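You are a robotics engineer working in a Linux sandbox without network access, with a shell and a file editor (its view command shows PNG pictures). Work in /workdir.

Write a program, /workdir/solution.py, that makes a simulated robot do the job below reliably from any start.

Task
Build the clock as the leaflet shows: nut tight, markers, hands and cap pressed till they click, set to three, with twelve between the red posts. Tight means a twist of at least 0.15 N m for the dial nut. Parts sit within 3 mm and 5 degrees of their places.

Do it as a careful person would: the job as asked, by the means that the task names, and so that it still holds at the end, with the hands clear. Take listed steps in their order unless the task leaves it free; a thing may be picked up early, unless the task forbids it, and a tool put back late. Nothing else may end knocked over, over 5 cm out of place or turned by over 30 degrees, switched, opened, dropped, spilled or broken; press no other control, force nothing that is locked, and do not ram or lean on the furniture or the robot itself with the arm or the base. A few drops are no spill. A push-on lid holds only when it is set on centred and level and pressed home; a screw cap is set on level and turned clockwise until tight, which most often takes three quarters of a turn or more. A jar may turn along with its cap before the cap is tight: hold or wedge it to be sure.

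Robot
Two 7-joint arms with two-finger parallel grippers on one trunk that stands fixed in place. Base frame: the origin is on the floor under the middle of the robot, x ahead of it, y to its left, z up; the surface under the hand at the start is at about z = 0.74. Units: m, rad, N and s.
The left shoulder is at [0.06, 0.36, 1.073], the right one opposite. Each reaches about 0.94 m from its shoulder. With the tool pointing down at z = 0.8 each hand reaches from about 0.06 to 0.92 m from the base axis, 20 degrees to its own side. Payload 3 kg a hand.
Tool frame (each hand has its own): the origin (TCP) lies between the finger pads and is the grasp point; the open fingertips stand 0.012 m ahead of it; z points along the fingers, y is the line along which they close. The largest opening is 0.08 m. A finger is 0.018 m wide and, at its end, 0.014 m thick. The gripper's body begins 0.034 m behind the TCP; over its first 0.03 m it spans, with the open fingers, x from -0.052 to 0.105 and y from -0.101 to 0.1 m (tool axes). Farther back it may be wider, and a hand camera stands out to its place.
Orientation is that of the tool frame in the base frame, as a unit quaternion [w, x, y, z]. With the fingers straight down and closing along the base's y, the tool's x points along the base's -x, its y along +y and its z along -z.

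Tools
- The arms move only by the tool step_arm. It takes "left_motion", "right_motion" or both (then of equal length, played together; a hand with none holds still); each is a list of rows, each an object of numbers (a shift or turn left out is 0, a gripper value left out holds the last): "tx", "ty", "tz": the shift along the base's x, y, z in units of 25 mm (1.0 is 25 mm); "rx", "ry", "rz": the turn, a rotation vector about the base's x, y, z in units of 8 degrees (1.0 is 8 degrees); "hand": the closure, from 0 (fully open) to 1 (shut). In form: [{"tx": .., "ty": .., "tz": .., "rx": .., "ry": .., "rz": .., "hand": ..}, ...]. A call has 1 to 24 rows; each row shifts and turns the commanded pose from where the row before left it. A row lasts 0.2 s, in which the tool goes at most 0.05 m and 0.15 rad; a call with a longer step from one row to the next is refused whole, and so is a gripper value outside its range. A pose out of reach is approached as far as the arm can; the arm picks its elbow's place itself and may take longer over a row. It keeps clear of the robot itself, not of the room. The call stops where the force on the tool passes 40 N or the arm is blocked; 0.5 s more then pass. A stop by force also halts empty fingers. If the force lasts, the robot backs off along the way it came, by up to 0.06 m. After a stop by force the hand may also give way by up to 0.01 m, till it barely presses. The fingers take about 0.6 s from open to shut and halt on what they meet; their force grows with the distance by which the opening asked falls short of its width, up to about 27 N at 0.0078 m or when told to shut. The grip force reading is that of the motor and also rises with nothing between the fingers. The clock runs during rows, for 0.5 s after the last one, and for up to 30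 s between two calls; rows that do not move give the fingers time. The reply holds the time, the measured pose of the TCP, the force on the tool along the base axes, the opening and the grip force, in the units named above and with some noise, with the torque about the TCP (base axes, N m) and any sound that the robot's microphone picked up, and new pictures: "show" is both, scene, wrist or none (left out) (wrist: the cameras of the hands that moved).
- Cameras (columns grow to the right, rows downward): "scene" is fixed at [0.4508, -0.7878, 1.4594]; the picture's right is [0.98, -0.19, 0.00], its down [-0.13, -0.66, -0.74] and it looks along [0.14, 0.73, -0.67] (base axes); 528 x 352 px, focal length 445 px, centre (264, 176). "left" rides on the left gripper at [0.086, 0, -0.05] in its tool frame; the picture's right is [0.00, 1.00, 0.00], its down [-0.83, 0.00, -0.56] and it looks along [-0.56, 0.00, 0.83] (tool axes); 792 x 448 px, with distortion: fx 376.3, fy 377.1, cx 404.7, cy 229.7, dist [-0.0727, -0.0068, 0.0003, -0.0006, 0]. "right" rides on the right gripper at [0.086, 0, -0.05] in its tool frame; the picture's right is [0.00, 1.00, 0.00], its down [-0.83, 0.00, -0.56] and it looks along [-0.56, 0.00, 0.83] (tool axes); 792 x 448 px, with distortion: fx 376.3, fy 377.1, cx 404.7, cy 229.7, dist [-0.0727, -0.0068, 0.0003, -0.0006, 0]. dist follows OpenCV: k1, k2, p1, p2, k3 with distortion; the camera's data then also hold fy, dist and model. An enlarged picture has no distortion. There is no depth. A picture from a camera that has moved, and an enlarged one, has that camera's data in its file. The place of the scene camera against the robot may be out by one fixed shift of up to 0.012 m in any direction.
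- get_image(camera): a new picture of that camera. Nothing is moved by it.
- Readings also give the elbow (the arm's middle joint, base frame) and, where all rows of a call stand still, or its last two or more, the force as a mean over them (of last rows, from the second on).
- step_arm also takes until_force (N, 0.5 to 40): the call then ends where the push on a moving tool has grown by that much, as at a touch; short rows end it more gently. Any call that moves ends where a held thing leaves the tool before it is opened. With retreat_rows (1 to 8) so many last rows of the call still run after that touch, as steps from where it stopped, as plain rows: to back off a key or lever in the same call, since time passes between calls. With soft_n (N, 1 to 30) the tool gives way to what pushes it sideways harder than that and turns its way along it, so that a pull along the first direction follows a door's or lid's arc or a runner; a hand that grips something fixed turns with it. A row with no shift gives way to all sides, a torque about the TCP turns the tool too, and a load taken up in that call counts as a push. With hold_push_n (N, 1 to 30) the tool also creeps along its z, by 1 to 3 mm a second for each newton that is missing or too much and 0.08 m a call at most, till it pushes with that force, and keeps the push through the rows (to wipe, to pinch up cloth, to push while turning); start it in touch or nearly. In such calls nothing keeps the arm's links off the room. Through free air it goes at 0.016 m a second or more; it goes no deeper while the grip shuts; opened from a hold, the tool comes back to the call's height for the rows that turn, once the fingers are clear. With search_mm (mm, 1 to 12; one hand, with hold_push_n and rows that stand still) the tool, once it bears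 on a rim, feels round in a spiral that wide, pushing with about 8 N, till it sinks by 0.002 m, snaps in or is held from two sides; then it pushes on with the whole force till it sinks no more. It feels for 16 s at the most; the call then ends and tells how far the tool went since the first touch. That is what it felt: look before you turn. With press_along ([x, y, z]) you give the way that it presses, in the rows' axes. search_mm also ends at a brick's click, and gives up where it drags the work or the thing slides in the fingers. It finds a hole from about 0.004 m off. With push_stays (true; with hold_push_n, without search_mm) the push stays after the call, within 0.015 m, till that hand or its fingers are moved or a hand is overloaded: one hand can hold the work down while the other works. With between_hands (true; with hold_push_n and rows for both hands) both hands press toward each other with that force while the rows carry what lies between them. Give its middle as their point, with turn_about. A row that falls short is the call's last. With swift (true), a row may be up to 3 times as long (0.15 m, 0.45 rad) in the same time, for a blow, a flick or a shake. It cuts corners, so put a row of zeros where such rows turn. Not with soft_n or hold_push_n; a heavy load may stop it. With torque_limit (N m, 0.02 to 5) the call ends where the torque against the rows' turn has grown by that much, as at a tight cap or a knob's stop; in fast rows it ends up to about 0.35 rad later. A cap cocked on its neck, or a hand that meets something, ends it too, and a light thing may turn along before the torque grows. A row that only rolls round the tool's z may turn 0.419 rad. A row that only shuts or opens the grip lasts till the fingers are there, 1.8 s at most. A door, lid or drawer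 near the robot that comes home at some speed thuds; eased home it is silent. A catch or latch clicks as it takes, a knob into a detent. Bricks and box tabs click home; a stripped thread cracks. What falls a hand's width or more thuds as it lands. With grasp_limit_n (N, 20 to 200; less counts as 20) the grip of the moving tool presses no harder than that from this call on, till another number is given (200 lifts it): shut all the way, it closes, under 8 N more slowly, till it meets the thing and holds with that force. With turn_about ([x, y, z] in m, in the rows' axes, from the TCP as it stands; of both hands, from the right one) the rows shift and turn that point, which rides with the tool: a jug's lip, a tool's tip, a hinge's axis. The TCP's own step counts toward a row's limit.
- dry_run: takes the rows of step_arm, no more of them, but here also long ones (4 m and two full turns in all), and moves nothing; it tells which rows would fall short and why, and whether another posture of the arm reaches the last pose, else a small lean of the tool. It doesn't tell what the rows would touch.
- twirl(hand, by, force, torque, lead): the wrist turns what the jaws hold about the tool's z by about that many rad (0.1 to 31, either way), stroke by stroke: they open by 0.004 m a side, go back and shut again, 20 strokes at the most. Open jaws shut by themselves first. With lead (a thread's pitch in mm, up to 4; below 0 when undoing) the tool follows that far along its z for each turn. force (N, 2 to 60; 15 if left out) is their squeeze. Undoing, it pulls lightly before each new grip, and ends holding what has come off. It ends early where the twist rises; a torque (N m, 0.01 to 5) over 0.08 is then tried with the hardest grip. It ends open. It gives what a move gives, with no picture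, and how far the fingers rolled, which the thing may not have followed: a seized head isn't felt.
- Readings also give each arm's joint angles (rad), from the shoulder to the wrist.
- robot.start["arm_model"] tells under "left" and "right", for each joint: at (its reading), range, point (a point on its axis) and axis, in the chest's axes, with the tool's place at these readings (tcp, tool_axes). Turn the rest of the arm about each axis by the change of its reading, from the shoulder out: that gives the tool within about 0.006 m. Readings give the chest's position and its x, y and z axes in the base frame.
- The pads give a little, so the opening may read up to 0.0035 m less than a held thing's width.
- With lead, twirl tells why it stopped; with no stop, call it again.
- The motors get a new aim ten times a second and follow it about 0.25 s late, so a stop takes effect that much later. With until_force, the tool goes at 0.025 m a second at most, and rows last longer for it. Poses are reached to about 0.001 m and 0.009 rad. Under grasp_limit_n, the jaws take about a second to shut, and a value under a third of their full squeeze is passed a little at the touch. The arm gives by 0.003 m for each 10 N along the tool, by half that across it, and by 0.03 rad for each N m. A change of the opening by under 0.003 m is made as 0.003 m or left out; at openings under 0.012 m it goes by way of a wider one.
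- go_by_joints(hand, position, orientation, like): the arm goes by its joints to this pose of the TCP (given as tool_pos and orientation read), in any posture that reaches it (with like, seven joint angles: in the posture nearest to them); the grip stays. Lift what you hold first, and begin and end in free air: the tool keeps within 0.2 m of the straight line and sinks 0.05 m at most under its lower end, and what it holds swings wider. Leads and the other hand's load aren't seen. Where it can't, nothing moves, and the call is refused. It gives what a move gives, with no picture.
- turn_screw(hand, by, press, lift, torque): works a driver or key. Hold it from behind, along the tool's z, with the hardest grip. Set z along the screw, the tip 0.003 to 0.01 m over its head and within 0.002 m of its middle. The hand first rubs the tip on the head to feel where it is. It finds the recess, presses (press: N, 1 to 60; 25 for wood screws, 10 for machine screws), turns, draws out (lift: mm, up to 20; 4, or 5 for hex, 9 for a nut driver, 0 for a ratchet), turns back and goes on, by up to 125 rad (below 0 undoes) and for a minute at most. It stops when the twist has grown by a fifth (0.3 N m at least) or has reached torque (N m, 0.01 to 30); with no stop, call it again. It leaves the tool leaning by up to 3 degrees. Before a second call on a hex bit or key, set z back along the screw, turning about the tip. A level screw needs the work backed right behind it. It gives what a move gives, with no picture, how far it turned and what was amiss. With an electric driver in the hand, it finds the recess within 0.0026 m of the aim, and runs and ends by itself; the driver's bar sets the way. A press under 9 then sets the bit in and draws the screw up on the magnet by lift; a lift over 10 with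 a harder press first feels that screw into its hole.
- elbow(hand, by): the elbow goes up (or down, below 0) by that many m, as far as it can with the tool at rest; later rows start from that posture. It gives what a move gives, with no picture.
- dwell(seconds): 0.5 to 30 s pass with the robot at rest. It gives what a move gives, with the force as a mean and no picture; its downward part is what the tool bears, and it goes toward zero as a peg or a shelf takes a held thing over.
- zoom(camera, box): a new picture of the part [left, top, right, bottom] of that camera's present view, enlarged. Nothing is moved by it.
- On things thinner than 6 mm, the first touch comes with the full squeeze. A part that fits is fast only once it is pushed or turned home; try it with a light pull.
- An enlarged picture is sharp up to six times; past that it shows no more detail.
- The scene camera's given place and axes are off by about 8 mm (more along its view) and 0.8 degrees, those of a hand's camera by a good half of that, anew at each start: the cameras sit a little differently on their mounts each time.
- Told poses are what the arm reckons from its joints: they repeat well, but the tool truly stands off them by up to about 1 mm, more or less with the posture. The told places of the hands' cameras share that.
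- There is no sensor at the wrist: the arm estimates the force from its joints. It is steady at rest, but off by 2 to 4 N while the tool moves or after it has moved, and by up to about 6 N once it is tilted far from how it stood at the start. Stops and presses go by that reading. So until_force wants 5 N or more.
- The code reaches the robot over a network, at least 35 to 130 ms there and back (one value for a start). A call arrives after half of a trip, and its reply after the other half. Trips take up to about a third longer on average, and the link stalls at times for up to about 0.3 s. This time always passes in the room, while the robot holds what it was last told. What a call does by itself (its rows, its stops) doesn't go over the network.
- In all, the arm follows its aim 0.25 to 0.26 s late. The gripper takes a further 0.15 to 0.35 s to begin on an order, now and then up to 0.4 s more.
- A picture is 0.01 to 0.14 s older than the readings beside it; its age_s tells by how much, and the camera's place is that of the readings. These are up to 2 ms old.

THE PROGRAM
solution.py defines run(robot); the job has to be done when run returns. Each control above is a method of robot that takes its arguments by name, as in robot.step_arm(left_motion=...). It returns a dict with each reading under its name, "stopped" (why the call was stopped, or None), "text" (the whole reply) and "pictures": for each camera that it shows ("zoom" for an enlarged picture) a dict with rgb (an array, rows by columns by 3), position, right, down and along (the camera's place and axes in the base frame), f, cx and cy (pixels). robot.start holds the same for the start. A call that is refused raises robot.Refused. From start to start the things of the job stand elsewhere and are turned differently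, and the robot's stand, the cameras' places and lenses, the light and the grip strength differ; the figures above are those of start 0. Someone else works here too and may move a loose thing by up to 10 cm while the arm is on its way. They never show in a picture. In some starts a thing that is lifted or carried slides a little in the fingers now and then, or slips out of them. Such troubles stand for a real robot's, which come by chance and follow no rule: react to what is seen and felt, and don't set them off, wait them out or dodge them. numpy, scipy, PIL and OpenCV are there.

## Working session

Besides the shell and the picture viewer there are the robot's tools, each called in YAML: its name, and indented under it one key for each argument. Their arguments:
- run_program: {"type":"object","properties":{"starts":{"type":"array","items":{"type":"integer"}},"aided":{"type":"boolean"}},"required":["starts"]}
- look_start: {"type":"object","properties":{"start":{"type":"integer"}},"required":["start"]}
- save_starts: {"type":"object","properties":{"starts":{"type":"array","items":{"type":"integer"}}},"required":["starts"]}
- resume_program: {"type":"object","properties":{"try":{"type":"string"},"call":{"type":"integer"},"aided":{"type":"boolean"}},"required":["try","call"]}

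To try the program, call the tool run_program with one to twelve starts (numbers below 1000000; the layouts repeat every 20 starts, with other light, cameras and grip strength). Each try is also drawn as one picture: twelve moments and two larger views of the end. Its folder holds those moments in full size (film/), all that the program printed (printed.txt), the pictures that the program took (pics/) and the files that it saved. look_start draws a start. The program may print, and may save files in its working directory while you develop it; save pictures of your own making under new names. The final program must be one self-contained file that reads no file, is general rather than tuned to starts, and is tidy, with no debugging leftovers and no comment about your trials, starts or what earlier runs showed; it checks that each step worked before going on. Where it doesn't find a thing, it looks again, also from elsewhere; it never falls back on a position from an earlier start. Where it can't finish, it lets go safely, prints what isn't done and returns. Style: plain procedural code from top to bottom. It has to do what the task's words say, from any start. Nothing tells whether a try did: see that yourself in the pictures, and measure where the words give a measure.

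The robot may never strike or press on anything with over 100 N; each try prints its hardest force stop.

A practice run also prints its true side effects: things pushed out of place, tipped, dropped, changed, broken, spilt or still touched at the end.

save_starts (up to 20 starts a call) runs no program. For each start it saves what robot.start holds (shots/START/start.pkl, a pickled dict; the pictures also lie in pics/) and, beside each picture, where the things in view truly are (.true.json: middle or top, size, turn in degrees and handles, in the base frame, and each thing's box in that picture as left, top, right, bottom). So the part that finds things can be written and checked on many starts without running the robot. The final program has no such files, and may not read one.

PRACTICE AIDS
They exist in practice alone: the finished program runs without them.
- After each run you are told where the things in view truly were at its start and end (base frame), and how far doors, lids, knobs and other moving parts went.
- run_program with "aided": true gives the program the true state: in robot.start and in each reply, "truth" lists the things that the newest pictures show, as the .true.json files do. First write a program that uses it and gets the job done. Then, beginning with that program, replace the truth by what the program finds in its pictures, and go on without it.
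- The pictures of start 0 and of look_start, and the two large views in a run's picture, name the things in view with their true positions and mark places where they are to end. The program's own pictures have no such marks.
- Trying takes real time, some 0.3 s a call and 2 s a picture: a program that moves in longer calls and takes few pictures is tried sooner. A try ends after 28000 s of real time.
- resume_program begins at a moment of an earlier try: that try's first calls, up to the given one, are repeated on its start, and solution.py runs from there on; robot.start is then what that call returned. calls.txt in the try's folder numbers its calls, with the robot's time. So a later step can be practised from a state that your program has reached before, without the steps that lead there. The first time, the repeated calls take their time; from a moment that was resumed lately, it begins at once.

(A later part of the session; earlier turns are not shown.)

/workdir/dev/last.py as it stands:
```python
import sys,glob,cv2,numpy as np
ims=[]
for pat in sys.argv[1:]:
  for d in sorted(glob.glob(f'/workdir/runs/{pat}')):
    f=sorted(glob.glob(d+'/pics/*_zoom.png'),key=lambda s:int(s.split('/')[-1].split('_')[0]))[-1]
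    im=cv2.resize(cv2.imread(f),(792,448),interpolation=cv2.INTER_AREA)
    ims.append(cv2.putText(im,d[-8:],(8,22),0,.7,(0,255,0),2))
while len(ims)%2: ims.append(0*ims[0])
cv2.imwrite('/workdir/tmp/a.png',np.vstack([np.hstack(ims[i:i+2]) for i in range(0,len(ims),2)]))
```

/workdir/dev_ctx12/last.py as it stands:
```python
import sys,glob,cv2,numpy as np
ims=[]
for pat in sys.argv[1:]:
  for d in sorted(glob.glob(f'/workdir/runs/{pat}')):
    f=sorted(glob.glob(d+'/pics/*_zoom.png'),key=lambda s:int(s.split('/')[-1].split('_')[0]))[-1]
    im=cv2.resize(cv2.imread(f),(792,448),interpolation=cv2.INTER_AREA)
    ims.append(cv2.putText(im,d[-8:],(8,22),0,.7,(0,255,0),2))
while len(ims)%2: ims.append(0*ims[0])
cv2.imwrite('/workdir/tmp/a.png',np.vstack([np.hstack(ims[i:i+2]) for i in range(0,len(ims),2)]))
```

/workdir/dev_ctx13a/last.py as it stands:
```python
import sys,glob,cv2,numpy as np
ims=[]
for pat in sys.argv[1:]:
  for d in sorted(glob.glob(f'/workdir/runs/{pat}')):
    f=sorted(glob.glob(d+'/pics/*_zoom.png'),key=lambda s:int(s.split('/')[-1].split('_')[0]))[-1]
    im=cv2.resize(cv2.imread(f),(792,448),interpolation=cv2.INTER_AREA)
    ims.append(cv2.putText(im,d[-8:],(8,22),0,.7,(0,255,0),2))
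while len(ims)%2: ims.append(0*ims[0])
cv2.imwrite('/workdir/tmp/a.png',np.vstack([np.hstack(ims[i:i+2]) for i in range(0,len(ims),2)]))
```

```bash
cd /workdir; cut -c1-210 runs/079_start226/log.txt | tail -90; cat runs/079_start226/printed.txt | tail
```

```text
   set down -15 [ 0.13 -0.29 -4.89]
  #745 t1126 step_arm 1{'hand': 0.6950000000000001}  l [437.8 -40.4 814.3] F[ 0. -2.  1.] w23.9 
  #746 t1127 step_arm 2  l [437.8 -38.3 843.3] F[ 1. -0. -1.] w24.3 
  #747 t1128 step_arm 1  l [438.3 -38.9 880.7] F[ 2. -0. -0.] w24.3 
  #748 t1128 step_arm 2  l [437.9 -39.5 880.2] F[ 0. -1.  0.] w24.3 
  #749 t1130 step_arm 5  l [444.1 -35.  960.4] F[ 1. -0. -1.] w24.3 
  #755 t1140 step_arm 4  l [450.  -41.7 926.4] F[1. 1. 0.] w24.3 
  #756 t1143 go_by_joints 0 [ 0.96  0.32 -0.12  2.01 -0.16  1.02 -0.63] l [449.5 -42.2 926.6] F[ 0.  0. -1.] w24.3 
  #759 t1145 step_arm 3  l [444.5 -37.9 927. ] F[0. 0. 0.] w24.3 
  #760 t1148 go_by_joints 0 [0.63 0.3  0.13 2.04 0.16 1.   0.65] l [443.7 -36.8 926.9] F[0. 1. 0.] w24.3 
   stray small marker [444.08 -42.25 804.58] [444.19 -42.7  805.25] 92 79 0.73 True
  #763 t1158 step_arm 1{'hand': 0.7250000000000001}  l [443.8 -36.8 926.9] F[0. 1. 0.] w21.3 
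   plan left -100 0 0.0 0.0
  #764 t1159 step_arm 2  l [443.  -47.4 879.8] F[ 2. -0. -0.] w21.3 
  #765 t1162 go_by_joints 0 [ 0.75  0.32  0.07  2.19 -0.04  0.64 -0.91] l [443.2 -48.3 879.8] F[ 2. -1. -1.] w21.3 
  #766 t1163 step_arm 1  l [443.1 -48.4 879.7] F[ 2. -1. -1.] w21.3 
  #767 t1166 step_arm 11 {'until_force': 6.0} l [443.2 -48.3 836.6] F[0. 1. 0.] w21.3 
  #768 t1169 step_arm 13 {'until_force': 6.0} l [443.2 -48.5 812.5] F[-0.  0. -0.] w21.3 
  #769 t1170 step_arm 1{'hand': 1.0}  l [443.1 -48.5 812.6] F[-1.  0. -0.] w10.6 
   grip [ 1.39 -0.04  7.51] -100 False
  #770 t1171 step_arm 3  l [443.2 -48.3 822.2] F[ 1.  1. -0.] w10.6 
  #771 t1172 step_arm 2  l [443.  -47.9 879.7] F[ 1. -0. -1.] w10.6 
  #772 t1173 step_arm 1  l [451.1 -41.7 880. ] F[ 1. -0.  0.] w10.6 
  #773 t1176 go_by_joints 0 [ 0.81  0.32 -0.01  2.19  0.01  0.63  0.6 ] l [451.3 -41.2 879.9] F[ 1. -0. -1.] w10.6 
  #774 t1177 step_arm 1  l [451.4 -41.2 879.9] F[ 1. -0. -1.] w10.6 
  #775 t1180 step_arm 14 {'until_force': 9} l [451.1 -41.7 825.2] F[ 1. -0.  0.] w10.6 
  #776 t1184 step_arm 12 {'until_force': 6.0} l [451.2 -41.6 812.4] F[0. 0. 1.] w10.6 stopped in row 12 (left hand): the force on the tool changed by as much as was asked; the commanded pose now lies on the row
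   set down 0 [ 0.06 -0.31 -0.99]
  #777 t1185 step_arm 1{'hand': 0.7424999999999999}  l [451.2 -41.6 812.4] F[-1.  0.  0.] w20.5 
  #778 t1186 step_arm 2  l [450.8 -41.6 842.6] F[-0. -1. -0.] w20.5 
  #779 t1187 step_arm 1  l [451.3 -41.7 879. ] F[ 0.  0. -1.] w20.5 
  #780 t1187 step_arm 1  l [451.3 -41.8 879.3] F[ 1.  0. -0.] w20.5 
  #781 t1189 step_arm 5  l [445.3 -35.7 961.4] F[ 0.  0. -1.] w20.5 
  #787 t1200 step_arm 4  l [450.9 -40.3 927.7] F[ 0. -0.  0.] w20.5 
  #788 t1203 go_by_joints 0 [ 0.96  0.32 -0.12  2.   -0.16  1.02 -0.63] l [450.5 -41.2 927.2] F[ 1.  1. -1.] w20.5 
  #791 t1206 step_arm 3  l [445.1 -36.8 927.3] F[ 2. -1.  0.] w20.5 
  #792 t1209 go_by_joints 0 [0.65 0.3  0.11 2.04 0.17 1.   0.65] l [445.4 -36.1 927. ] F[-0.  0. -1.] w20.5 
   stray small marker [445.54 -41.22 804.55] [444.69 -40.78 806.48] 90 171 0.73 True
  #795 t1218 step_arm 1{'hand': 0.7250000000000001}  l [445.3 -36.2 927. ] F[-1.  0. -1.] w20.5 
   plan left -189 0 0.0 0.0
  #796 t1220 step_arm 2  l [450.3 -41.9 880.2] F[ 1. -1.  0.] w20.5 
  #797 t1225 go_by_joints 0 [ 0.75  0.32  0.05  2.19 -0.02  0.64 -2.49] l [450.3 -41.8 879.9] F[ 1.  0. -1.] w20.5 
  #798 t1226 step_arm 1  l [450.2 -41.8 879.8] F[ 1.  0. -1.] w20.5 
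  #799 t1228 step_arm 11 {'until_force': 6.0} l [450.4 -41.8 837.6] F[ 1. -0.  0.] w20.5 
  #800 t1232 step_arm 13 {'until_force': 6.0} l [450.5 -42.  813. ] F[ 1. -0.  0.] w20.5 
  #801 t1233 step_arm 1{'hand': 1.0}  l [450.6 -41.8 813.4] F[1. 0. 0.] w10.6 
   grip [-1.48 -0.    6.9 ] -189 False
  #802 t1234 step_arm 3  l [449.8 -41.9 823.3] F[ 1. -0. -0.] w10.6 
  #803 t1235 step_arm 2  l [449.8 -41.3 879.3] F[ 1.  1. -1.] w10.6 
  #804 t1236 step_arm 1  l [438.8 -39.  880.8] F[ 0. -1.  0.] w10.6 
  #805 t1239 step_arm 12  l [439.6 -39.  881. ] F[ 1. -1.  1.] w10.6 
  #806 t1242 step_arm 14 {'until_force': 9} l [439.1 -39.4 827. ] F[ 2. -1.  1.] w10.6 
  #807 t1245 step_arm 12 {'until_force': 6.0} l [439.6 -39.3 815.4] F[ 2. -2.  2.] w10.6 stopped in row 11 (left hand): the force on the tool changed by as much as was asked; the commanded pose now lies on the 
   set down 90 [ 1.02 -0.3  -0.21]
  #808 t1246 step_arm 1{'hand': 0.7424999999999999}  l [439.6 -39.3 815.4] F[ 2. -2.  1.] w20.9 
  #809 t1248 step_arm 2  l [439.2 -39.5 845.2] F[ 1. -2.  0.] w20.9 
  #810 t1248 step_arm 1  l [438.9 -39.3 880.2] F[ 2. -1.  0.] w20.9 
  #811 t1251 step_arm 12  l [438.2 -39.4 880.2] F[ 2. -0. -1.] w20.9 
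  #812 t1253 step_arm 3  l [445.1 -35.3 960.5] F[0. 0. 0.] w20.9 
  #813 t1258 go_by_joints 0 [0.58 0.3  0.15 1.94 0.22 1.2  0.62] l [445.2 -35.  959.5] F[ 0.  0. -1.] w20.9 
  #819 t1268 step_arm 4  l [450.8 -40.7 926.1] F[-0.  0. -0.] w20.9 
  #820 t1271 go_by_joints 0 [ 0.95  0.32 -0.11  2.01 -0.17  1.02 -0.63] l [451.5 -40.3 926.7] F[ 0.  0. -0.] w20.9 
  #823 t1274 step_arm 3  l [446.3 -35.9 926.6] F[-0.  0. -0.] w20.9 
  #824 t1277 go_by_joints 0 [0.62 0.3  0.14 2.04 0.16 1.   0.65] l [446.8 -35.3 926.9] F[-0. -1. -1.] w20.9 
   stray small marker [446.3  -40.66 803.95] [444.81 -40.9  808.11] 1 -96 0.91 True
  #827 t1288 step_arm 1{'hand': 0.7749999999999999}  l [446.6 -35.5 926.9] F[-0. -1. -1.] w17.9 
  #828 t1289 step_arm 2  l [444.4 -41.  892.5] F[ 0. -0. -1.] w17.9 
   part small marker [445.75 -40.61 812.83] 0.95 True
  #831 t1291 step_arm 2  l [446.1 -41.2 847.3] F[1. 0. 0.] w17.9 
   part small marker [445.59 -40.87 813.47] 0.94 True
  #834 t1293 step_arm 1  l [446.  -40.8 829.9] F[ 0. -0. -0.] w17.9 
  #835 t1295 step_arm 7 {'until_force': 6.0} l [446.  -40.8 817.3] F[0. 1. 1.] w17.9 
  #836 t1296 step_arm 1{'hand': 1.0}  l [445.9 -40.8 817.3] F[0. 1. 1.] w10.6 
   grip [-0.17  0.01  4.3 ] 0 False
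  #837 t1298 step_arm 3  l [445.8 -40.6 827.1] F[ 1. -1.  0.] w10.6 
  #838 t1298 step_arm 2  l [445.4 -40.8 880. ] F[ 0.  0. -1.] w10.6 
  #839 t1300 step_arm 2  l [459.9 -58.1 880.2] F[-1.  1. -0.] w10.6 
  #840 t1300 step_arm 1  l [460.  -58.5 873.4] F[ 1.  0. -0.] w10.6 
   dial [-0.37  2.09 -0.1 ] 0.95
  #843 t1303 step_arm 3  l [460.6 -54.8 828.3] F[ 1. -0. -0.] w10.6 
   held -0.87 [-0.69 -0.09  4.29] 0.0 0.84
   hole 8 [0.58 0.06 0.03] 0.96
  #846 t1306 step_arm 2  l [460.9 -55.8 820.7] F[ 0.  0. -0.] w10.6 
  #847 t1308 step_arm 7 {'until_force': 6.0} l [461.2 -55.8 813.2] F[ 2. -0.  2.] w10.6 stopped in row 7 (left hand): the force on the tool changed by as much as was asked; the commanded pose now lies on the ro
   down [ 1.18 -0.18 -0.08]
  #848 t1310 step_arm 8 {'hold_push_n': 20, 'press_along': [0, 0, -1]} l [461.6 -56.  812.3] F[-3.  4. 19.] w10.6 heard: snap
   pushed True
  #849 t1312 step_arm 1{'hand': 0.7424999999999999}  l [461.6 -55.9 812.3] F[0. 0. 0.] w20.5 
  #850 t1313 step_arm 2  l [460.2 -55.2 833.3] F[ 1. -0. -1.] w20.5 
== step 19 end call 851
```

```bash
cd /workdir; cut -c1-190 runs/079_start226/log.txt | head -42; cat dev/final.sh; dev/final.sh; wc -l solution.py; cp solution.py tmp/final_v3.py; cp -r dev dev_ctx13b; df -h /workdir | tail -1
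```

```text
== step 18 small marker 8 call 658 real 0 elbow y 0.21
  #659 t998 step_arm 2  l [491.  -37.2 879.5] F[ 2. -0. -1.] w20.5 
  #660 t1000 step_arm 7  l [ 530.3  170.1 1020.7] F[-0. -1. -0.] w20.5 
  #666 t1004 step_arm 3  l [ 420.9  170.6 1020.1] F[ 1. -0. -0.] w20.5 
  #672 t1008 step_arm 5  l [ 599.9  200.  1020.8] F[1. 1. 0.] w20.5 
  #678 t1012 step_arm 7  l [ 480.2  -40.4 1040.7] F[ 1. -0.  0.] w20.5 
  #684 t1016 step_arm 4  l [ 620.9   19.4 1039.4] F[ 1.  0. -0.] w20.5 
  #690 t1021 go_by_joints 0 [ 0.03 -0.38 -0.01  2.14  0.    1.38  0.02] l [ 500.   350.2 1200. ] F[ 0.  0. -0.] w20.5 
  #691 t1023 step_arm 6  r [ 510.1 -299.3 1079.7] F[2. 1. 0.] w80.2 
  #697 t1026 step_arm 3  r [ 420.1 -330.1 1020. ] F[1. 1. 2.] w80.2 
  #703 t1031 step_arm 5  r [ 600.3 -350.3 1019.9] F[1. 2. 2.] w80.2 
  #709 t1036 step_arm 7  r [ 479.7 -101.1 1040.1] F[2. 1. 1.] w80.2 
  #715 t1040 step_arm 4  r [ 620.1 -141.1 1038.9] F[1. 1. 1.] w80.2 
  #721 t1075 step_arm 10  r [ 360.5 -440.9 1049.3] F[1. 1. 1.] w80.2 
  #722 t1078 step_arm 12  l [506.7   8.7 880.9] F[-1.  1.  0.] w20.5 
  #723 t1080 go_by_joints 0 [ 0.77  0.41 -0.06  2.01 -0.22  0.91 -0.7 ] l [507.1   9.  881.1] F[ 0.  0. -0.] w20.5 
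  #726 t1082 step_arm 3  l [502.   13.4 881.4] F[ 1.  0. -0.] w20.5 
  #727 t1085 go_by_joints 0 [0.55 0.41 0.09 2.   0.15 0.95 0.53] l [502.3  13.9 880.8] F[ 1. -0. -2.] w20.5 
   stray small marker [502.14   8.98 757.99] [498.53   8.79 744.9 ] 94 -10 0.48 True
  #730 t1094 step_arm 1{'hand': 0.7250000000000001}  l [502.2  14.  880.6] F[ 1. -0. -2.] w20.5 
   plan left -100 -15 -5.0 0.103
  #731 t1094 step_arm 2  l [500.1  16.4 879.2] F[ 1.  0. -0.] w20.5 
  #732 t1098 go_by_joints 0 [ 0.62  0.32  0.05  2.19 -0.03  0.63 -1.07] l [499.8  16.  880.1] F[ 0. -0. -0.] w20.5 
  #733 t1099 step_arm 2  l [499.7  15.7 880.1] F[ 0. -0. -0.] w20.5 
  #734 t1104 step_arm 24 {'until_force': 6.0} l [499.7  15.9 786.9] F[ 0. -2.  0.] w20.5 
  #735 t1105 step_arm 2 {'until_force': 6.0} l [499.9  15.9 779. ] F[ 1. -0.  0.] w20.5 
  #736 t1108 step_arm 13 {'until_force': 6.0} l [499.8  16.1 754.1] F[ 1.  1. -0.] w20.5 
  #737 t1110 step_arm 1{'hand': 1.0}  l [499.8  16.1 754. ] F[ 1.  1. -0.] w14.4 
   grip [-4.76 -4.49 10.98] -100 False
  #738 t1111 step_arm 3  l [499.7  16.2 763.6] F[ 0. -1. -1.] w14.4 
  #739 t1112 step_arm 3  l [500.1  16.6 879.6] F[ 2. -0.  0.] w14.4 
  #740 t1114 step_arm 5  l [438.3 -38.5 880.4] F[ 1.  0. -0.] w14.4 
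  #741 t1117 go_by_joints 0 [ 0.86  0.3  -0.04  2.23  0.02  0.62  0.62] l [438.1 -39.4 880.2] F[ 0.  1. -1.] w14.4 
  #742 t1118 step_arm 2  l [438.1 -39.6 880.1] F[ 0.  1. -0.] w14.4 
  #743 t1121 step_arm 13 {'until_force': 9} l [438.3 -38.8 830.8] F[1. 0. 0.] w14.4 
  #744 t1124 step_arm 12 {'until_force': 6.0} l [438.2 -39.2 813.8] F[ 1.  0. -0.] w14.4 
   set down -15 [ 0.13 -0.29 -4.89]
  #745 t1126 step_arm 1{'hand': 0.6950000000000001}  l [437.8 -40.4 814.3] F[ 0. -2.  1.] w23.9 
  #746 t1127 step_arm 2  l [437.8 -38.3 843.3] F[ 1. -0. -1.] w24.3 
  #747 t1128 step_arm 1  l [438.3 -38.9 880.7] F[ 2. -0. -0.] w24.3 
  #748 t1128 step_arm 2  l [437.9 -39.5 880.2] F[ 0. -1.  0.] w24.3 
  #749 t1130 step_arm 5  l [444.1 -35.  960.4] F[ 1. -0. -1.] w24.3 
#!/bin/bash
# builds the clean final program into $1 (default solution.py)
cd /workdir
cat $(ls dev/p[0-9]*.py | LC_ALL=C sort) | grep -v '^ *print(f\?"   ' > ${1:-solution.py}
python3 dev/lint.py ${1:-solution.py}
unused globals: []
unused local blade_outline {'eye'}
unused local hole_outline {'eye'}
unused local guides_outline {'eye'}
unused local leaflet_outline {'eye'}
W one-sided: {}
2457 lines; longest 130 ; over 130: []
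2456 solution.py
/dev/vda        252G   65G   17G  80% /
```

run_program:
  starts: [215,216,220,221,222,223,229,230]

```text
start 215: the program ran to its end; ended at 1109 s after 749 calls; force stops 0; side effects: none; picture: runs/080_start215/film.png
truly, at the start (base frame, m): clock cradle middle [0.603, -0.171, 0.772], turned 88.0 degrees; clock movement middle [0.477, -0.346, 0.779], turned -90.0 degrees; rubber washer middle [0.622, 0.212, 0.758], turned -86.0 degrees; poured panel middle [0.638, -0.405, 0.792], turned -90.0 degrees; brass washer middle [0.626, 0.158, 0.757], turned -86.0 degrees; dial nut middle [0.63, 0.103, 0.753], turned -86.0 degrees; large marker middle [0.468, 0.201, 0.761], turned -86.0 degrees; small marker middle [0.512, 0.204, 0.761], turned -86.0 degrees; small marker middle [0.515, 0.158, 0.761], turned -86.0 degrees; large marker middle [0.471, 0.155, 0.761], turned -86.0 degrees; small marker middle [0.518, 0.112, 0.761], turned -86.0 degrees; small marker middle [0.521, 0.066, 0.761], turned -86.0 degrees; large marker middle [0.474, 0.109, 0.761], turned -86.0 degrees; small marker middle [0.555, 0.207, 0.761], turned -86.0 degrees; small marker middle [0.559, 0.161, 0.761], turned -86.0 degrees; large marker middle [0.477, 0.063, 0.761], turned -86.0 degrees
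truly, at the end (base frame, m): clock cradle middle [0.6, -0.174, 0.772], turned 86.0 degrees; clock movement middle [0.591, -0.174, 0.804], turned 86.0 degrees; rubber washer middle [0.6, -0.175, 0.792], turned -92.0 degrees; poured panel middle [0.601, -0.174, 0.797], turned -94.0 degrees; brass washer middle [0.601, -0.174, 0.801], turned -89.0 degrees; dial nut middle [0.601, -0.174, 0.807], turned -110.0 degrees; large marker middle [0.674, -0.178, 0.802], turned -87.0 degrees; small marker middle [0.536, -0.206, 0.802], turned -86.0 degrees; small marker middle [0.634, -0.239, 0.802], turned -86.0 degrees; large marker middle [0.605, -0.101, 0.802], turned -87.0 degrees; small marker middle [0.54, -0.134, 0.802], turned -85.0 degrees; small marker middle [0.641, -0.113, 0.802], turned -85.0 degrees; large marker middle [0.528, -0.169, 0.802], turned -87.0 degrees; small marker middle [0.666, -0.141, 0.802], turned -83.0 degrees; small marker middle [0.561, -0.235, 0.802], turned -86.0 degrees; large marker middle [0.596, -0.247, 0.802], turned -85.0 degrees
The hour hand is 0.2 degrees off 3.
The minute hand is 0.1 degrees off 12.
The clock is built and set to three.

start 216: the program ran to its end; ended at 1149 s after 811 calls; force stops 0; side effects: none; picture: runs/080_start216/film.png
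truly, at the start (base frame, m): clock cradle middle [0.523, -0.06, 0.772], turned -171.0 degrees; clock movement middle [0.442, -0.298, 0.779], turned -100.0 degrees; rubber washer middle [0.56, 0.264, 0.758], turned -90.0 degrees; poured panel middle [0.59, -0.385, 0.792], turned -100.0 degrees; brass washer middle [0.56, 0.21, 0.757], turned -90.0 degrees; dial nut middle [0.56, 0.155, 0.753], turned -90.0 degrees; large marker middle [0.405, 0.264, 0.761], turned -90.0 degrees; small marker middle [0.449, 0.264, 0.761], turned -90.0 degrees; small marker middle [0.449, 0.218, 0.761], turned -90.0 degrees; large marker middle [0.405, 0.218, 0.761], turned -90.0 degrees; small marker middle [0.449, 0.172, 0.761], turned -90.0 degrees; small marker middle [0.449, 0.126, 0.761], turned -90.0 degrees; large marker middle [0.405, 0.172, 0.761], turned -90.0 degrees; small marker middle [0.493, 0.264, 0.761], turned -90.0 degrees; small marker middle [0.493, 0.218, 0.761], turned -90.0 degrees; large marker middle [0.405, 0.126, 0.761], turned -90.0 degrees
truly, at the end (base frame, m): clock cradle middle [0.523, -0.06, 0.772], turned -171.0 degrees; rubber washer middle [0.524, -0.06, 0.792], turned -111.0 degrees; poured panel middle [0.523, -0.06, 0.797], turned -81.0 degrees; brass washer middle [0.524, -0.06, 0.801], turned -123.0 degrees; dial nut middle [0.523, -0.061, 0.807], turned -92.0 degrees; large marker middle [0.595, -0.049, 0.802], turned -90.0 degrees; small marker middle [0.497, -0.128, 0.802], turned -90.0 degrees; small marker middle [0.466, -0.106, 0.802], turned -90.0 degrees; large marker middle [0.534, -0.132, 0.802], turned -92.0 degrees; small marker middle [0.477, -0.003, 0.802], turned -91.0 degrees; small marker middle [0.455, -0.034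, 0.802], turned -45.0 degrees; large marker middle [0.511, 0.012, 0.802], turned -90.0 degrees; small marker middle [0.591, -0.086, 0.802], turned -90.0 degrees; small marker middle [0.58, -0.014, 0.802], turned -90.0 degrees; large marker middle [0.451, -0.072, 0.802], turned -77.0 degrees; small marker middle [0.569, -0.117, 0.802], turned -65.0 degrees
Trouble with the movement: the movement is not where it was
The hour hand is 0.3 degrees off 3.
The minute hand is 0.9 degrees off 12.
The clock is built and set to three.

start 220: the program ran to its end; ended at 1255 s after 859 calls; force stops 2, the hardest at 40 N; side effects: none; picture: runs/080_start220/film.png
truly, at the start (base frame, m): clock cradle middle [0.66, -0.115, 0.772], turned -81.0 degrees; clock movement middle [0.485, -0.291, 0.779], turned 26.0 degrees; rubber washer middle [0.664, 0.209, 0.758], turned -87.0 degrees; poured panel middle [0.685, -0.371, 0.792], turned -92.0 degrees; brass washer middle [0.667, 0.155, 0.757], turned -87.0 degrees; dial nut middle [0.67, 0.1, 0.753], turned -87.0 degrees; large marker middle [0.51, 0.201, 0.761], turned -87.0 degrees; small marker middle [0.554, 0.203, 0.761], turned -87.0 degrees; small marker middle [0.556, 0.157, 0.761], turned -87.0 degrees; large marker middle [0.512, 0.155, 0.761], turned -87.0 degrees; small marker middle [0.558, 0.111, 0.761], turned -87.0 degrees; small marker middle [0.561, 0.065, 0.761], turned -87.0 degrees; large marker middle [0.514, 0.109, 0.761], turned -87.0 degrees; small marker middle [0.597, 0.205, 0.761], turned -87.0 degrees; small marker middle [0.6, 0.159, 0.761], turned -87.0 degrees; large marker middle [0.517, 0.063, 0.761], turned -87.0 degrees
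truly, at the end (base frame, m): clock cradle middle [0.66, -0.115, 0.772], turned -81.0 degrees; clock movement middle [0.669, -0.114, 0.804], turned -81.0 degrees; rubber washer middle [0.66, -0.116, 0.792], turned -90.0 degrees; poured panel middle [0.66, -0.115, 0.797], turned -80.0 degrees; brass washer middle [0.66, -0.116, 0.801], turned -66.0 degrees; dial nut middle [0.66, -0.116, 0.807], turned -93.0 degrees; large marker middle [0.588, -0.128, 0.802], turned -84.0 degrees; small marker middle [0.591, -0.09, 0.802], turned -86.0 degrees; small marker middle [0.728, -0.141, 0.802], turned -87.0 degrees; large marker middle [0.648, -0.043, 0.802], turned -87.0 degrees; small marker middle [0.634, -0.184, 0.802], turned -87.0 degrees; small marker middle [0.706, -0.172, 0.802], turned -57.0 degrees; large marker middle [0.672, -0.187, 0.802], turned -86.0 degrees; small marker middle [0.603, -0.162, 0.802], turned -86.0 degrees; small marker middle [0.613, -0.059, 0.802], turned -87.0 degrees; large marker middle [0.732, -0.103, 0.802], turned -72.0 degrees
Trouble with the brass washer: the brass washer slipped out of the fingers
Trouble with the minute hand: the minute hand slipped out of the fingers
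The hour hand is 1.2 degrees off 3.
The minute hand is 1.1 degrees off 12.
The clock is built and set to three.

start 221: the program ran to its end; ended at 1159 s after 778 calls; force stops 0; side effects: none; picture: runs/080_start221/film.png
truly, at the start (base frame, m): clock cradle middle [0.484, -0.016, 0.772], turned 10.0 degrees; clock movement middle [0.415, -0.238, 0.779], turned -87.0 degrees; rubber washer middle [0.548, 0.3, 0.758], turned -91.0 degrees; poured panel middle [0.586, -0.303, 0.792], turned -86.0 degrees; brass washer middle [0.547, 0.246, 0.757], turned -91.0 degrees; dial nut middle [0.546, 0.191, 0.753], turned -91.0 degrees; large marker middle [0.393, 0.303, 0.761], turned -91.0 degrees; small marker middle [0.437, 0.302, 0.761], turned -91.0 degrees; small marker middle [0.436, 0.256, 0.761], turned -91.0 degrees; large marker middle [0.392, 0.257, 0.761], turned -91.0 degrees; small marker middle [0.436, 0.21, 0.761], turned -91.0 degrees; small marker middle [0.435, 0.164, 0.761], turned -91.0 degrees; large marker middle [0.392, 0.211, 0.761], turned -91.0 degrees; small marker middle [0.481, 0.301, 0.761], turned -91.0 degrees; small marker middle [0.48, 0.255, 0.761], turned -91.0 degrees; large marker middle [0.391, 0.165, 0.761], turned -91.0 degrees
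truly, at the end (base frame, m): clock cradle middle [0.482, -0.017, 0.772], turned 10.0 degrees; clock movement middle [0.48, -0.007, 0.804], turned 10.0 degrees; rubber washer middle [0.483, -0.017, 0.792], turned -94.0 degrees; poured panel middle [0.482, -0.016, 0.797], turned -80.0 degrees; brass washer middle [0.482, -0.017, 0.801], turned -89.0 degrees; dial nut middle [0.482, -0.017, 0.807], turned -128.0 degrees; large marker middle [0.554, -0.003, 0.802], turned -91.0 degrees; small marker middle [0.457, -0.085, 0.802], turned -90.0 degrees; small marker middle [0.413, 0.008, 0.802], turned -91.0 degrees; large marker middle [0.495, -0.088, 0.802], turned -91.0 degrees; small marker middle [0.434, 0.039, 0.802], turned -90.0 degrees; small marker middle [0.426, -0.064, 0.802], turned -45.0 degrees; large marker middle [0.41, -0.03, 0.802], turned -90.0 degrees; small marker middle [0.55, -0.041, 0.802], turned -91.0 degrees; small marker middle [0.537, 0.031, 0.802], turned -91.0 degrees; large marker middle [0.469, 0.055, 0.802], turned -60.0 degrees
Trouble with the dial nut: the dial nut slipped out of the fingers
The hour hand is 0.3 degrees off 3.
The minute hand is 1.6 degrees off 12.
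The clock is built and set to three.

start 222: the program ran to its end; ended at 1217 s after 806 calls; force stops 0; side effects: none; picture: runs/080_start222/film.png
truly, at the start (base frame, m): clock cradle middle [0.593, -0.065, 0.772], turned 83.0 degrees; clock movement middle [0.432, -0.261, 0.779], turned 56.0 degrees; rubber washer middle [0.62, 0.252, 0.758], turned -93.0 degrees; poured panel middle [0.63, -0.315, 0.792], turned -90.0 degrees; brass washer middle [0.616, 0.198, 0.757], turned -93.0 degrees; dial nut middle [0.613, 0.143, 0.753], turned -93.0 degrees; large marker middle [0.465, 0.261, 0.761], turned -93.0 degrees; small marker middle [0.509, 0.258, 0.761], turned -93.0 degrees; small marker middle [0.506, 0.212, 0.761], turned -93.0 degrees; large marker middle [0.462, 0.215, 0.761], turned -93.0 degrees; small marker middle [0.503, 0.167, 0.761], turned -93.0 degrees; small marker middle [0.501, 0.121, 0.761], turned -93.0 degrees; large marker middle [0.459, 0.169, 0.761], turned -93.0 degrees; small marker middle [0.553, 0.256, 0.761], turned -93.0 degrees; small marker middle [0.55, 0.21, 0.761], turned -93.0 degrees; large marker middle [0.457, 0.123, 0.761], turned -93.0 degrees
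truly, at the end (base frame, m): clock cradle middle [0.589, -0.067, 0.772], turned 82.0 degrees; clock movement middle [0.58, -0.066, 0.804], turned 82.0 degrees; rubber washer middle [0.59, -0.067, 0.792], turned -115.0 degrees; poured panel middle [0.59, -0.066, 0.797], turned -98.0 degrees; brass washer middle [0.59, -0.066, 0.801], turned -112.0 degrees; dial nut middle [0.59, -0.067, 0.807], turned -145.0 degrees; large marker middle [0.662, -0.076, 0.802], turned -96.0 degrees; small marker middle [0.522, -0.094, 0.802], turned -96.0 degrees; small marker middle [0.634, -0.009, 0.802], turned -95.0 degrees; large marker middle [0.58, -0.139, 0.802], turned -98.0 degrees; small marker middle [0.617, -0.134, 0.802], turned -95.0 degrees; small marker middle [0.562, 0.001, 0.802], turned -63.0 degrees; large marker middle [0.599, 0.006, 0.802], turned -97.0 degrees; small marker middle [0.647, -0.111, 0.802], turned -96.0 degrees; small marker middle [0.545, -0.124, 0.802], turned -96.0 degrees; large marker middle [0.517, -0.056, 0.802], turned -95.0 degrees
The hour hand is 0.1 degrees off 3.
The minute hand is 0.9 degrees off 12.
The clock is built and set to three.

start 223: the program ran to its end; ended at 1276 s after 885 calls; force stops 1, the hardest at 40 N; side effects: none; picture: runs/080_start223/film.png
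truly, at the start (base frame, m): clock cradle middle [0.636, -0.062, 0.772], turned 4.0 degrees; clock movement middle [0.566, -0.305, 0.779], turned 93.0 degrees; rubber washer middle [0.713, 0.261, 0.758], turned -89.0 degrees; poured panel middle [0.739, -0.351, 0.792], turned -95.0 degrees; brass washer middle [0.714, 0.207, 0.757], turned -89.0 degrees; dial nut middle [0.714, 0.152, 0.753], turned -89.0 degrees; large marker middle [0.558, 0.259, 0.761], turned -89.0 degrees; small marker middle [0.602, 0.259, 0.761], turned -89.0 degrees; small marker middle [0.603, 0.213, 0.761], turned -89.0 degrees; large marker middle [0.559, 0.213, 0.761], turned -89.0 degrees; small marker middle [0.603, 0.167, 0.761], turned -89.0 degrees; small marker middle [0.604, 0.121, 0.761], turned -89.0 degrees; large marker middle [0.559, 0.167, 0.761], turned -89.0 degrees; small marker middle [0.646, 0.26, 0.761], turned -89.0 degrees; small marker middle [0.647, 0.214, 0.761], turned -89.0 degrees; large marker middle [0.56, 0.121, 0.761], turned -89.0 degrees
truly, at the end (base frame, m): clock cradle middle [0.635, -0.062, 0.772], turned 4.0 degrees; clock movement middle [0.634, -0.052, 0.804], turned 4.0 degrees; rubber washer middle [0.635, -0.061, 0.792], turned -93.0 degrees; poured panel middle [0.635, -0.061, 0.797], turned -86.0 degrees; brass washer middle [0.635, -0.061, 0.801], turned -89.0 degrees; dial nut middle [0.635, -0.061, 0.807], turned -82.0 degrees; large marker middle [0.708, -0.056, 0.802], turned -90.0 degrees; small marker middle [0.667, 0.005, 0.802], turned -89.0 degrees; small marker middle [0.569, -0.029, 0.802], turned -135.0 degrees; large marker middle [0.64, -0.134, 0.802], turned -90.0 degrees; small marker middle [0.575, -0.102, 0.802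], turned -90.0 degrees; small marker middle [0.594, -0.001, 0.802], turned -29.0 degrees; large marker middle [0.63, 0.012, 0.802], turned -90.0 degrees; small marker middle [0.701, -0.093, 0.802], turned -89.0 degrees; small marker middle [0.676, -0.122, 0.802], turned -67.0 degrees; large marker middle [0.562, -0.066, 0.802], turned -44.0 degrees
Trouble with the small marker 8: the small marker slipped out of the fingers
The hour hand is 0.4 degrees off 3.
The minute hand is 0.3 degrees off 12.
The clock is built and set to three.

start 229: the program ran to its end; ended at 1145 s after 757 calls; force stops 0; side effects: none; picture: runs/080_start229/film.png
truly, at the start (base frame, m): clock cradle middle [0.652, -0.119, 0.772], turned 98.0 degrees; clock movement middle [0.535, -0.345, 0.779], turned -95.0 degrees; rubber washer middle [0.671, 0.208, 0.758], turned -93.0 degrees; poured panel middle [0.688, -0.42, 0.792], turned -95.0 degrees; brass washer middle [0.668, 0.154, 0.757], turned -93.0 degrees; dial nut middle [0.666, 0.099, 0.753], turned -93.0 degrees; large marker middle [0.516, 0.215, 0.761], turned -93.0 degrees; small marker middle [0.56, 0.213, 0.761], turned -93.0 degrees; small marker middle [0.558, 0.167, 0.761], turned -93.0 degrees; large marker middle [0.514, 0.169, 0.761], turned -93.0 degrees; small marker middle [0.555, 0.121, 0.761], turned -93.0 degrees; small marker middle [0.553, 0.075, 0.761], turned -93.0 degrees; large marker middle [0.512, 0.123, 0.761], turned -93.0 degrees; small marker middle [0.604, 0.211, 0.761], turned -93.0 degrees; small marker middle [0.602, 0.165, 0.761], turned -93.0 degrees; large marker middle [0.509, 0.077, 0.761], turned -93.0 degrees
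truly, at the end (base frame, m): clock cradle middle [0.652, -0.119, 0.772], turned 98.0 degrees; rubber washer middle [0.653, -0.12, 0.792], turned -95.0 degrees; poured panel middle [0.653, -0.119, 0.797], turned -82.0 degrees; brass washer middle [0.653, -0.119, 0.801], turned -93.0 degrees; dial nut middle [0.652, -0.119, 0.807], turned -115.0 degrees; large marker middle [0.663, -0.191, 0.802], turned -93.0 degrees; small marker middle [0.711, -0.074, 0.802], turned -93.0 degrees; small marker middle [0.72, -0.147, 0.802], turned -93.0 degrees; large marker middle [0.643, -0.046, 0.802], turned -100.0 degrees; small marker middle [0.585, -0.091, 0.802], turned -93.0 degrees; small marker middle [0.608, -0.061, 0.802], turned -63.0 degrees; large marker middle [0.58, -0.129, 0.802], turned -93.0 degrees; small marker middle [0.681, -0.051, 0.802], turned -93.0 degrees; small marker middle [0.625, -0.186, 0.802], turned -93.0 degrees; large marker middle [0.725, -0.109, 0.802], turned -93.0 degrees; small marker middle [0.595, -0.163, 0.802], turned -94.0 degrees
The hour hand is 0.7 degrees off 3.
The minute hand is 0.2 degrees off 12.
The clock is built and set to three.

start 230: the program ran to its end; ended at 1140 s after 726 calls; force stops 0; side effects: none; picture: runs/080_start230/film.png
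truly, at the start (base frame, m): clock cradle middle [0.512, -0.119, 0.772], turned 91.0 degrees; clock movement middle [0.336, -0.294, 0.779], turned -50.0 degrees; rubber washer middle [0.54, 0.207, 0.758], turned -97.0 degrees; poured panel middle [0.532, -0.365, 0.792], turned -92.0 degrees; brass washer middle [0.534, 0.153, 0.757], turned -97.0 degrees; dial nut middle [0.544, 0.098, 0.753], turned 121.0 degrees; large marker middle [0.387, 0.225, 0.761], turned -97.0 degrees; small marker middle [0.43, 0.22, 0.761], turned -97.0 degrees; small marker middle [0.425, 0.174, 0.761], turned -97.0 degrees; large marker middle [0.381, 0.179, 0.761], turned -97.0 degrees; small marker middle [0.42, 0.129, 0.761], turned -97.0 degrees; small marker middle [0.414, 0.083, 0.761], turned -97.0 degrees; large marker middle [0.376, 0.134, 0.761], turned -97.0 degrees; small marker middle [0.474, 0.215, 0.761], turned -97.0 degrees; small marker middle [0.469, 0.169, 0.761], turned -97.0 degrees; large marker middle [0.37, 0.088, 0.761], turned -97.0 degrees
truly, at the end (base frame, m): clock cradle middle [0.512, -0.119, 0.772], turned 91.0 degrees; rubber washer middle [0.513, -0.119, 0.792], turned -101.0 degrees; poured panel middle [0.512, -0.119, 0.797], turned -88.0 degrees; brass washer middle [0.512, -0.118, 0.801], turned -97.0 degrees; dial nut middle [0.512, -0.119, 0.807], turned 97.0 degrees; large marker middle [0.439, -0.121, 0.802], turned -97.0 degrees; small marker middle [0.474, -0.057, 0.802], turned -97.0 degrees; small marker middle [0.478, -0.183, 0.802], turned -97.0 degrees; large marker middle [0.585, -0.117, 0.802], turned -97.0 degrees; small marker middle [0.448, -0.084, 0.802], turned -97.0 degrees; small marker middle [0.547, -0.055, 0.802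], turned -67.0 degrees; large marker middle [0.514, -0.192, 0.802], turned -97.0 degrees; small marker middle [0.551, -0.181, 0.802], turned -97.0 degrees; small marker middle [0.577, -0.154, 0.802], turned -96.0 degrees; large marker middle [0.51, -0.046, 0.802], turned -97.0 degrees; small marker middle [0.45, -0.157, 0.802], turned -96.0 degrees
The hour hand is 1.0 degrees off 3.
The minute hand is 0.3 degrees off 12.
The clock is built and set to three.
```

```bash
cd /workdir; python3 dev/last.py '080_*'
```

```text
(no output)
```

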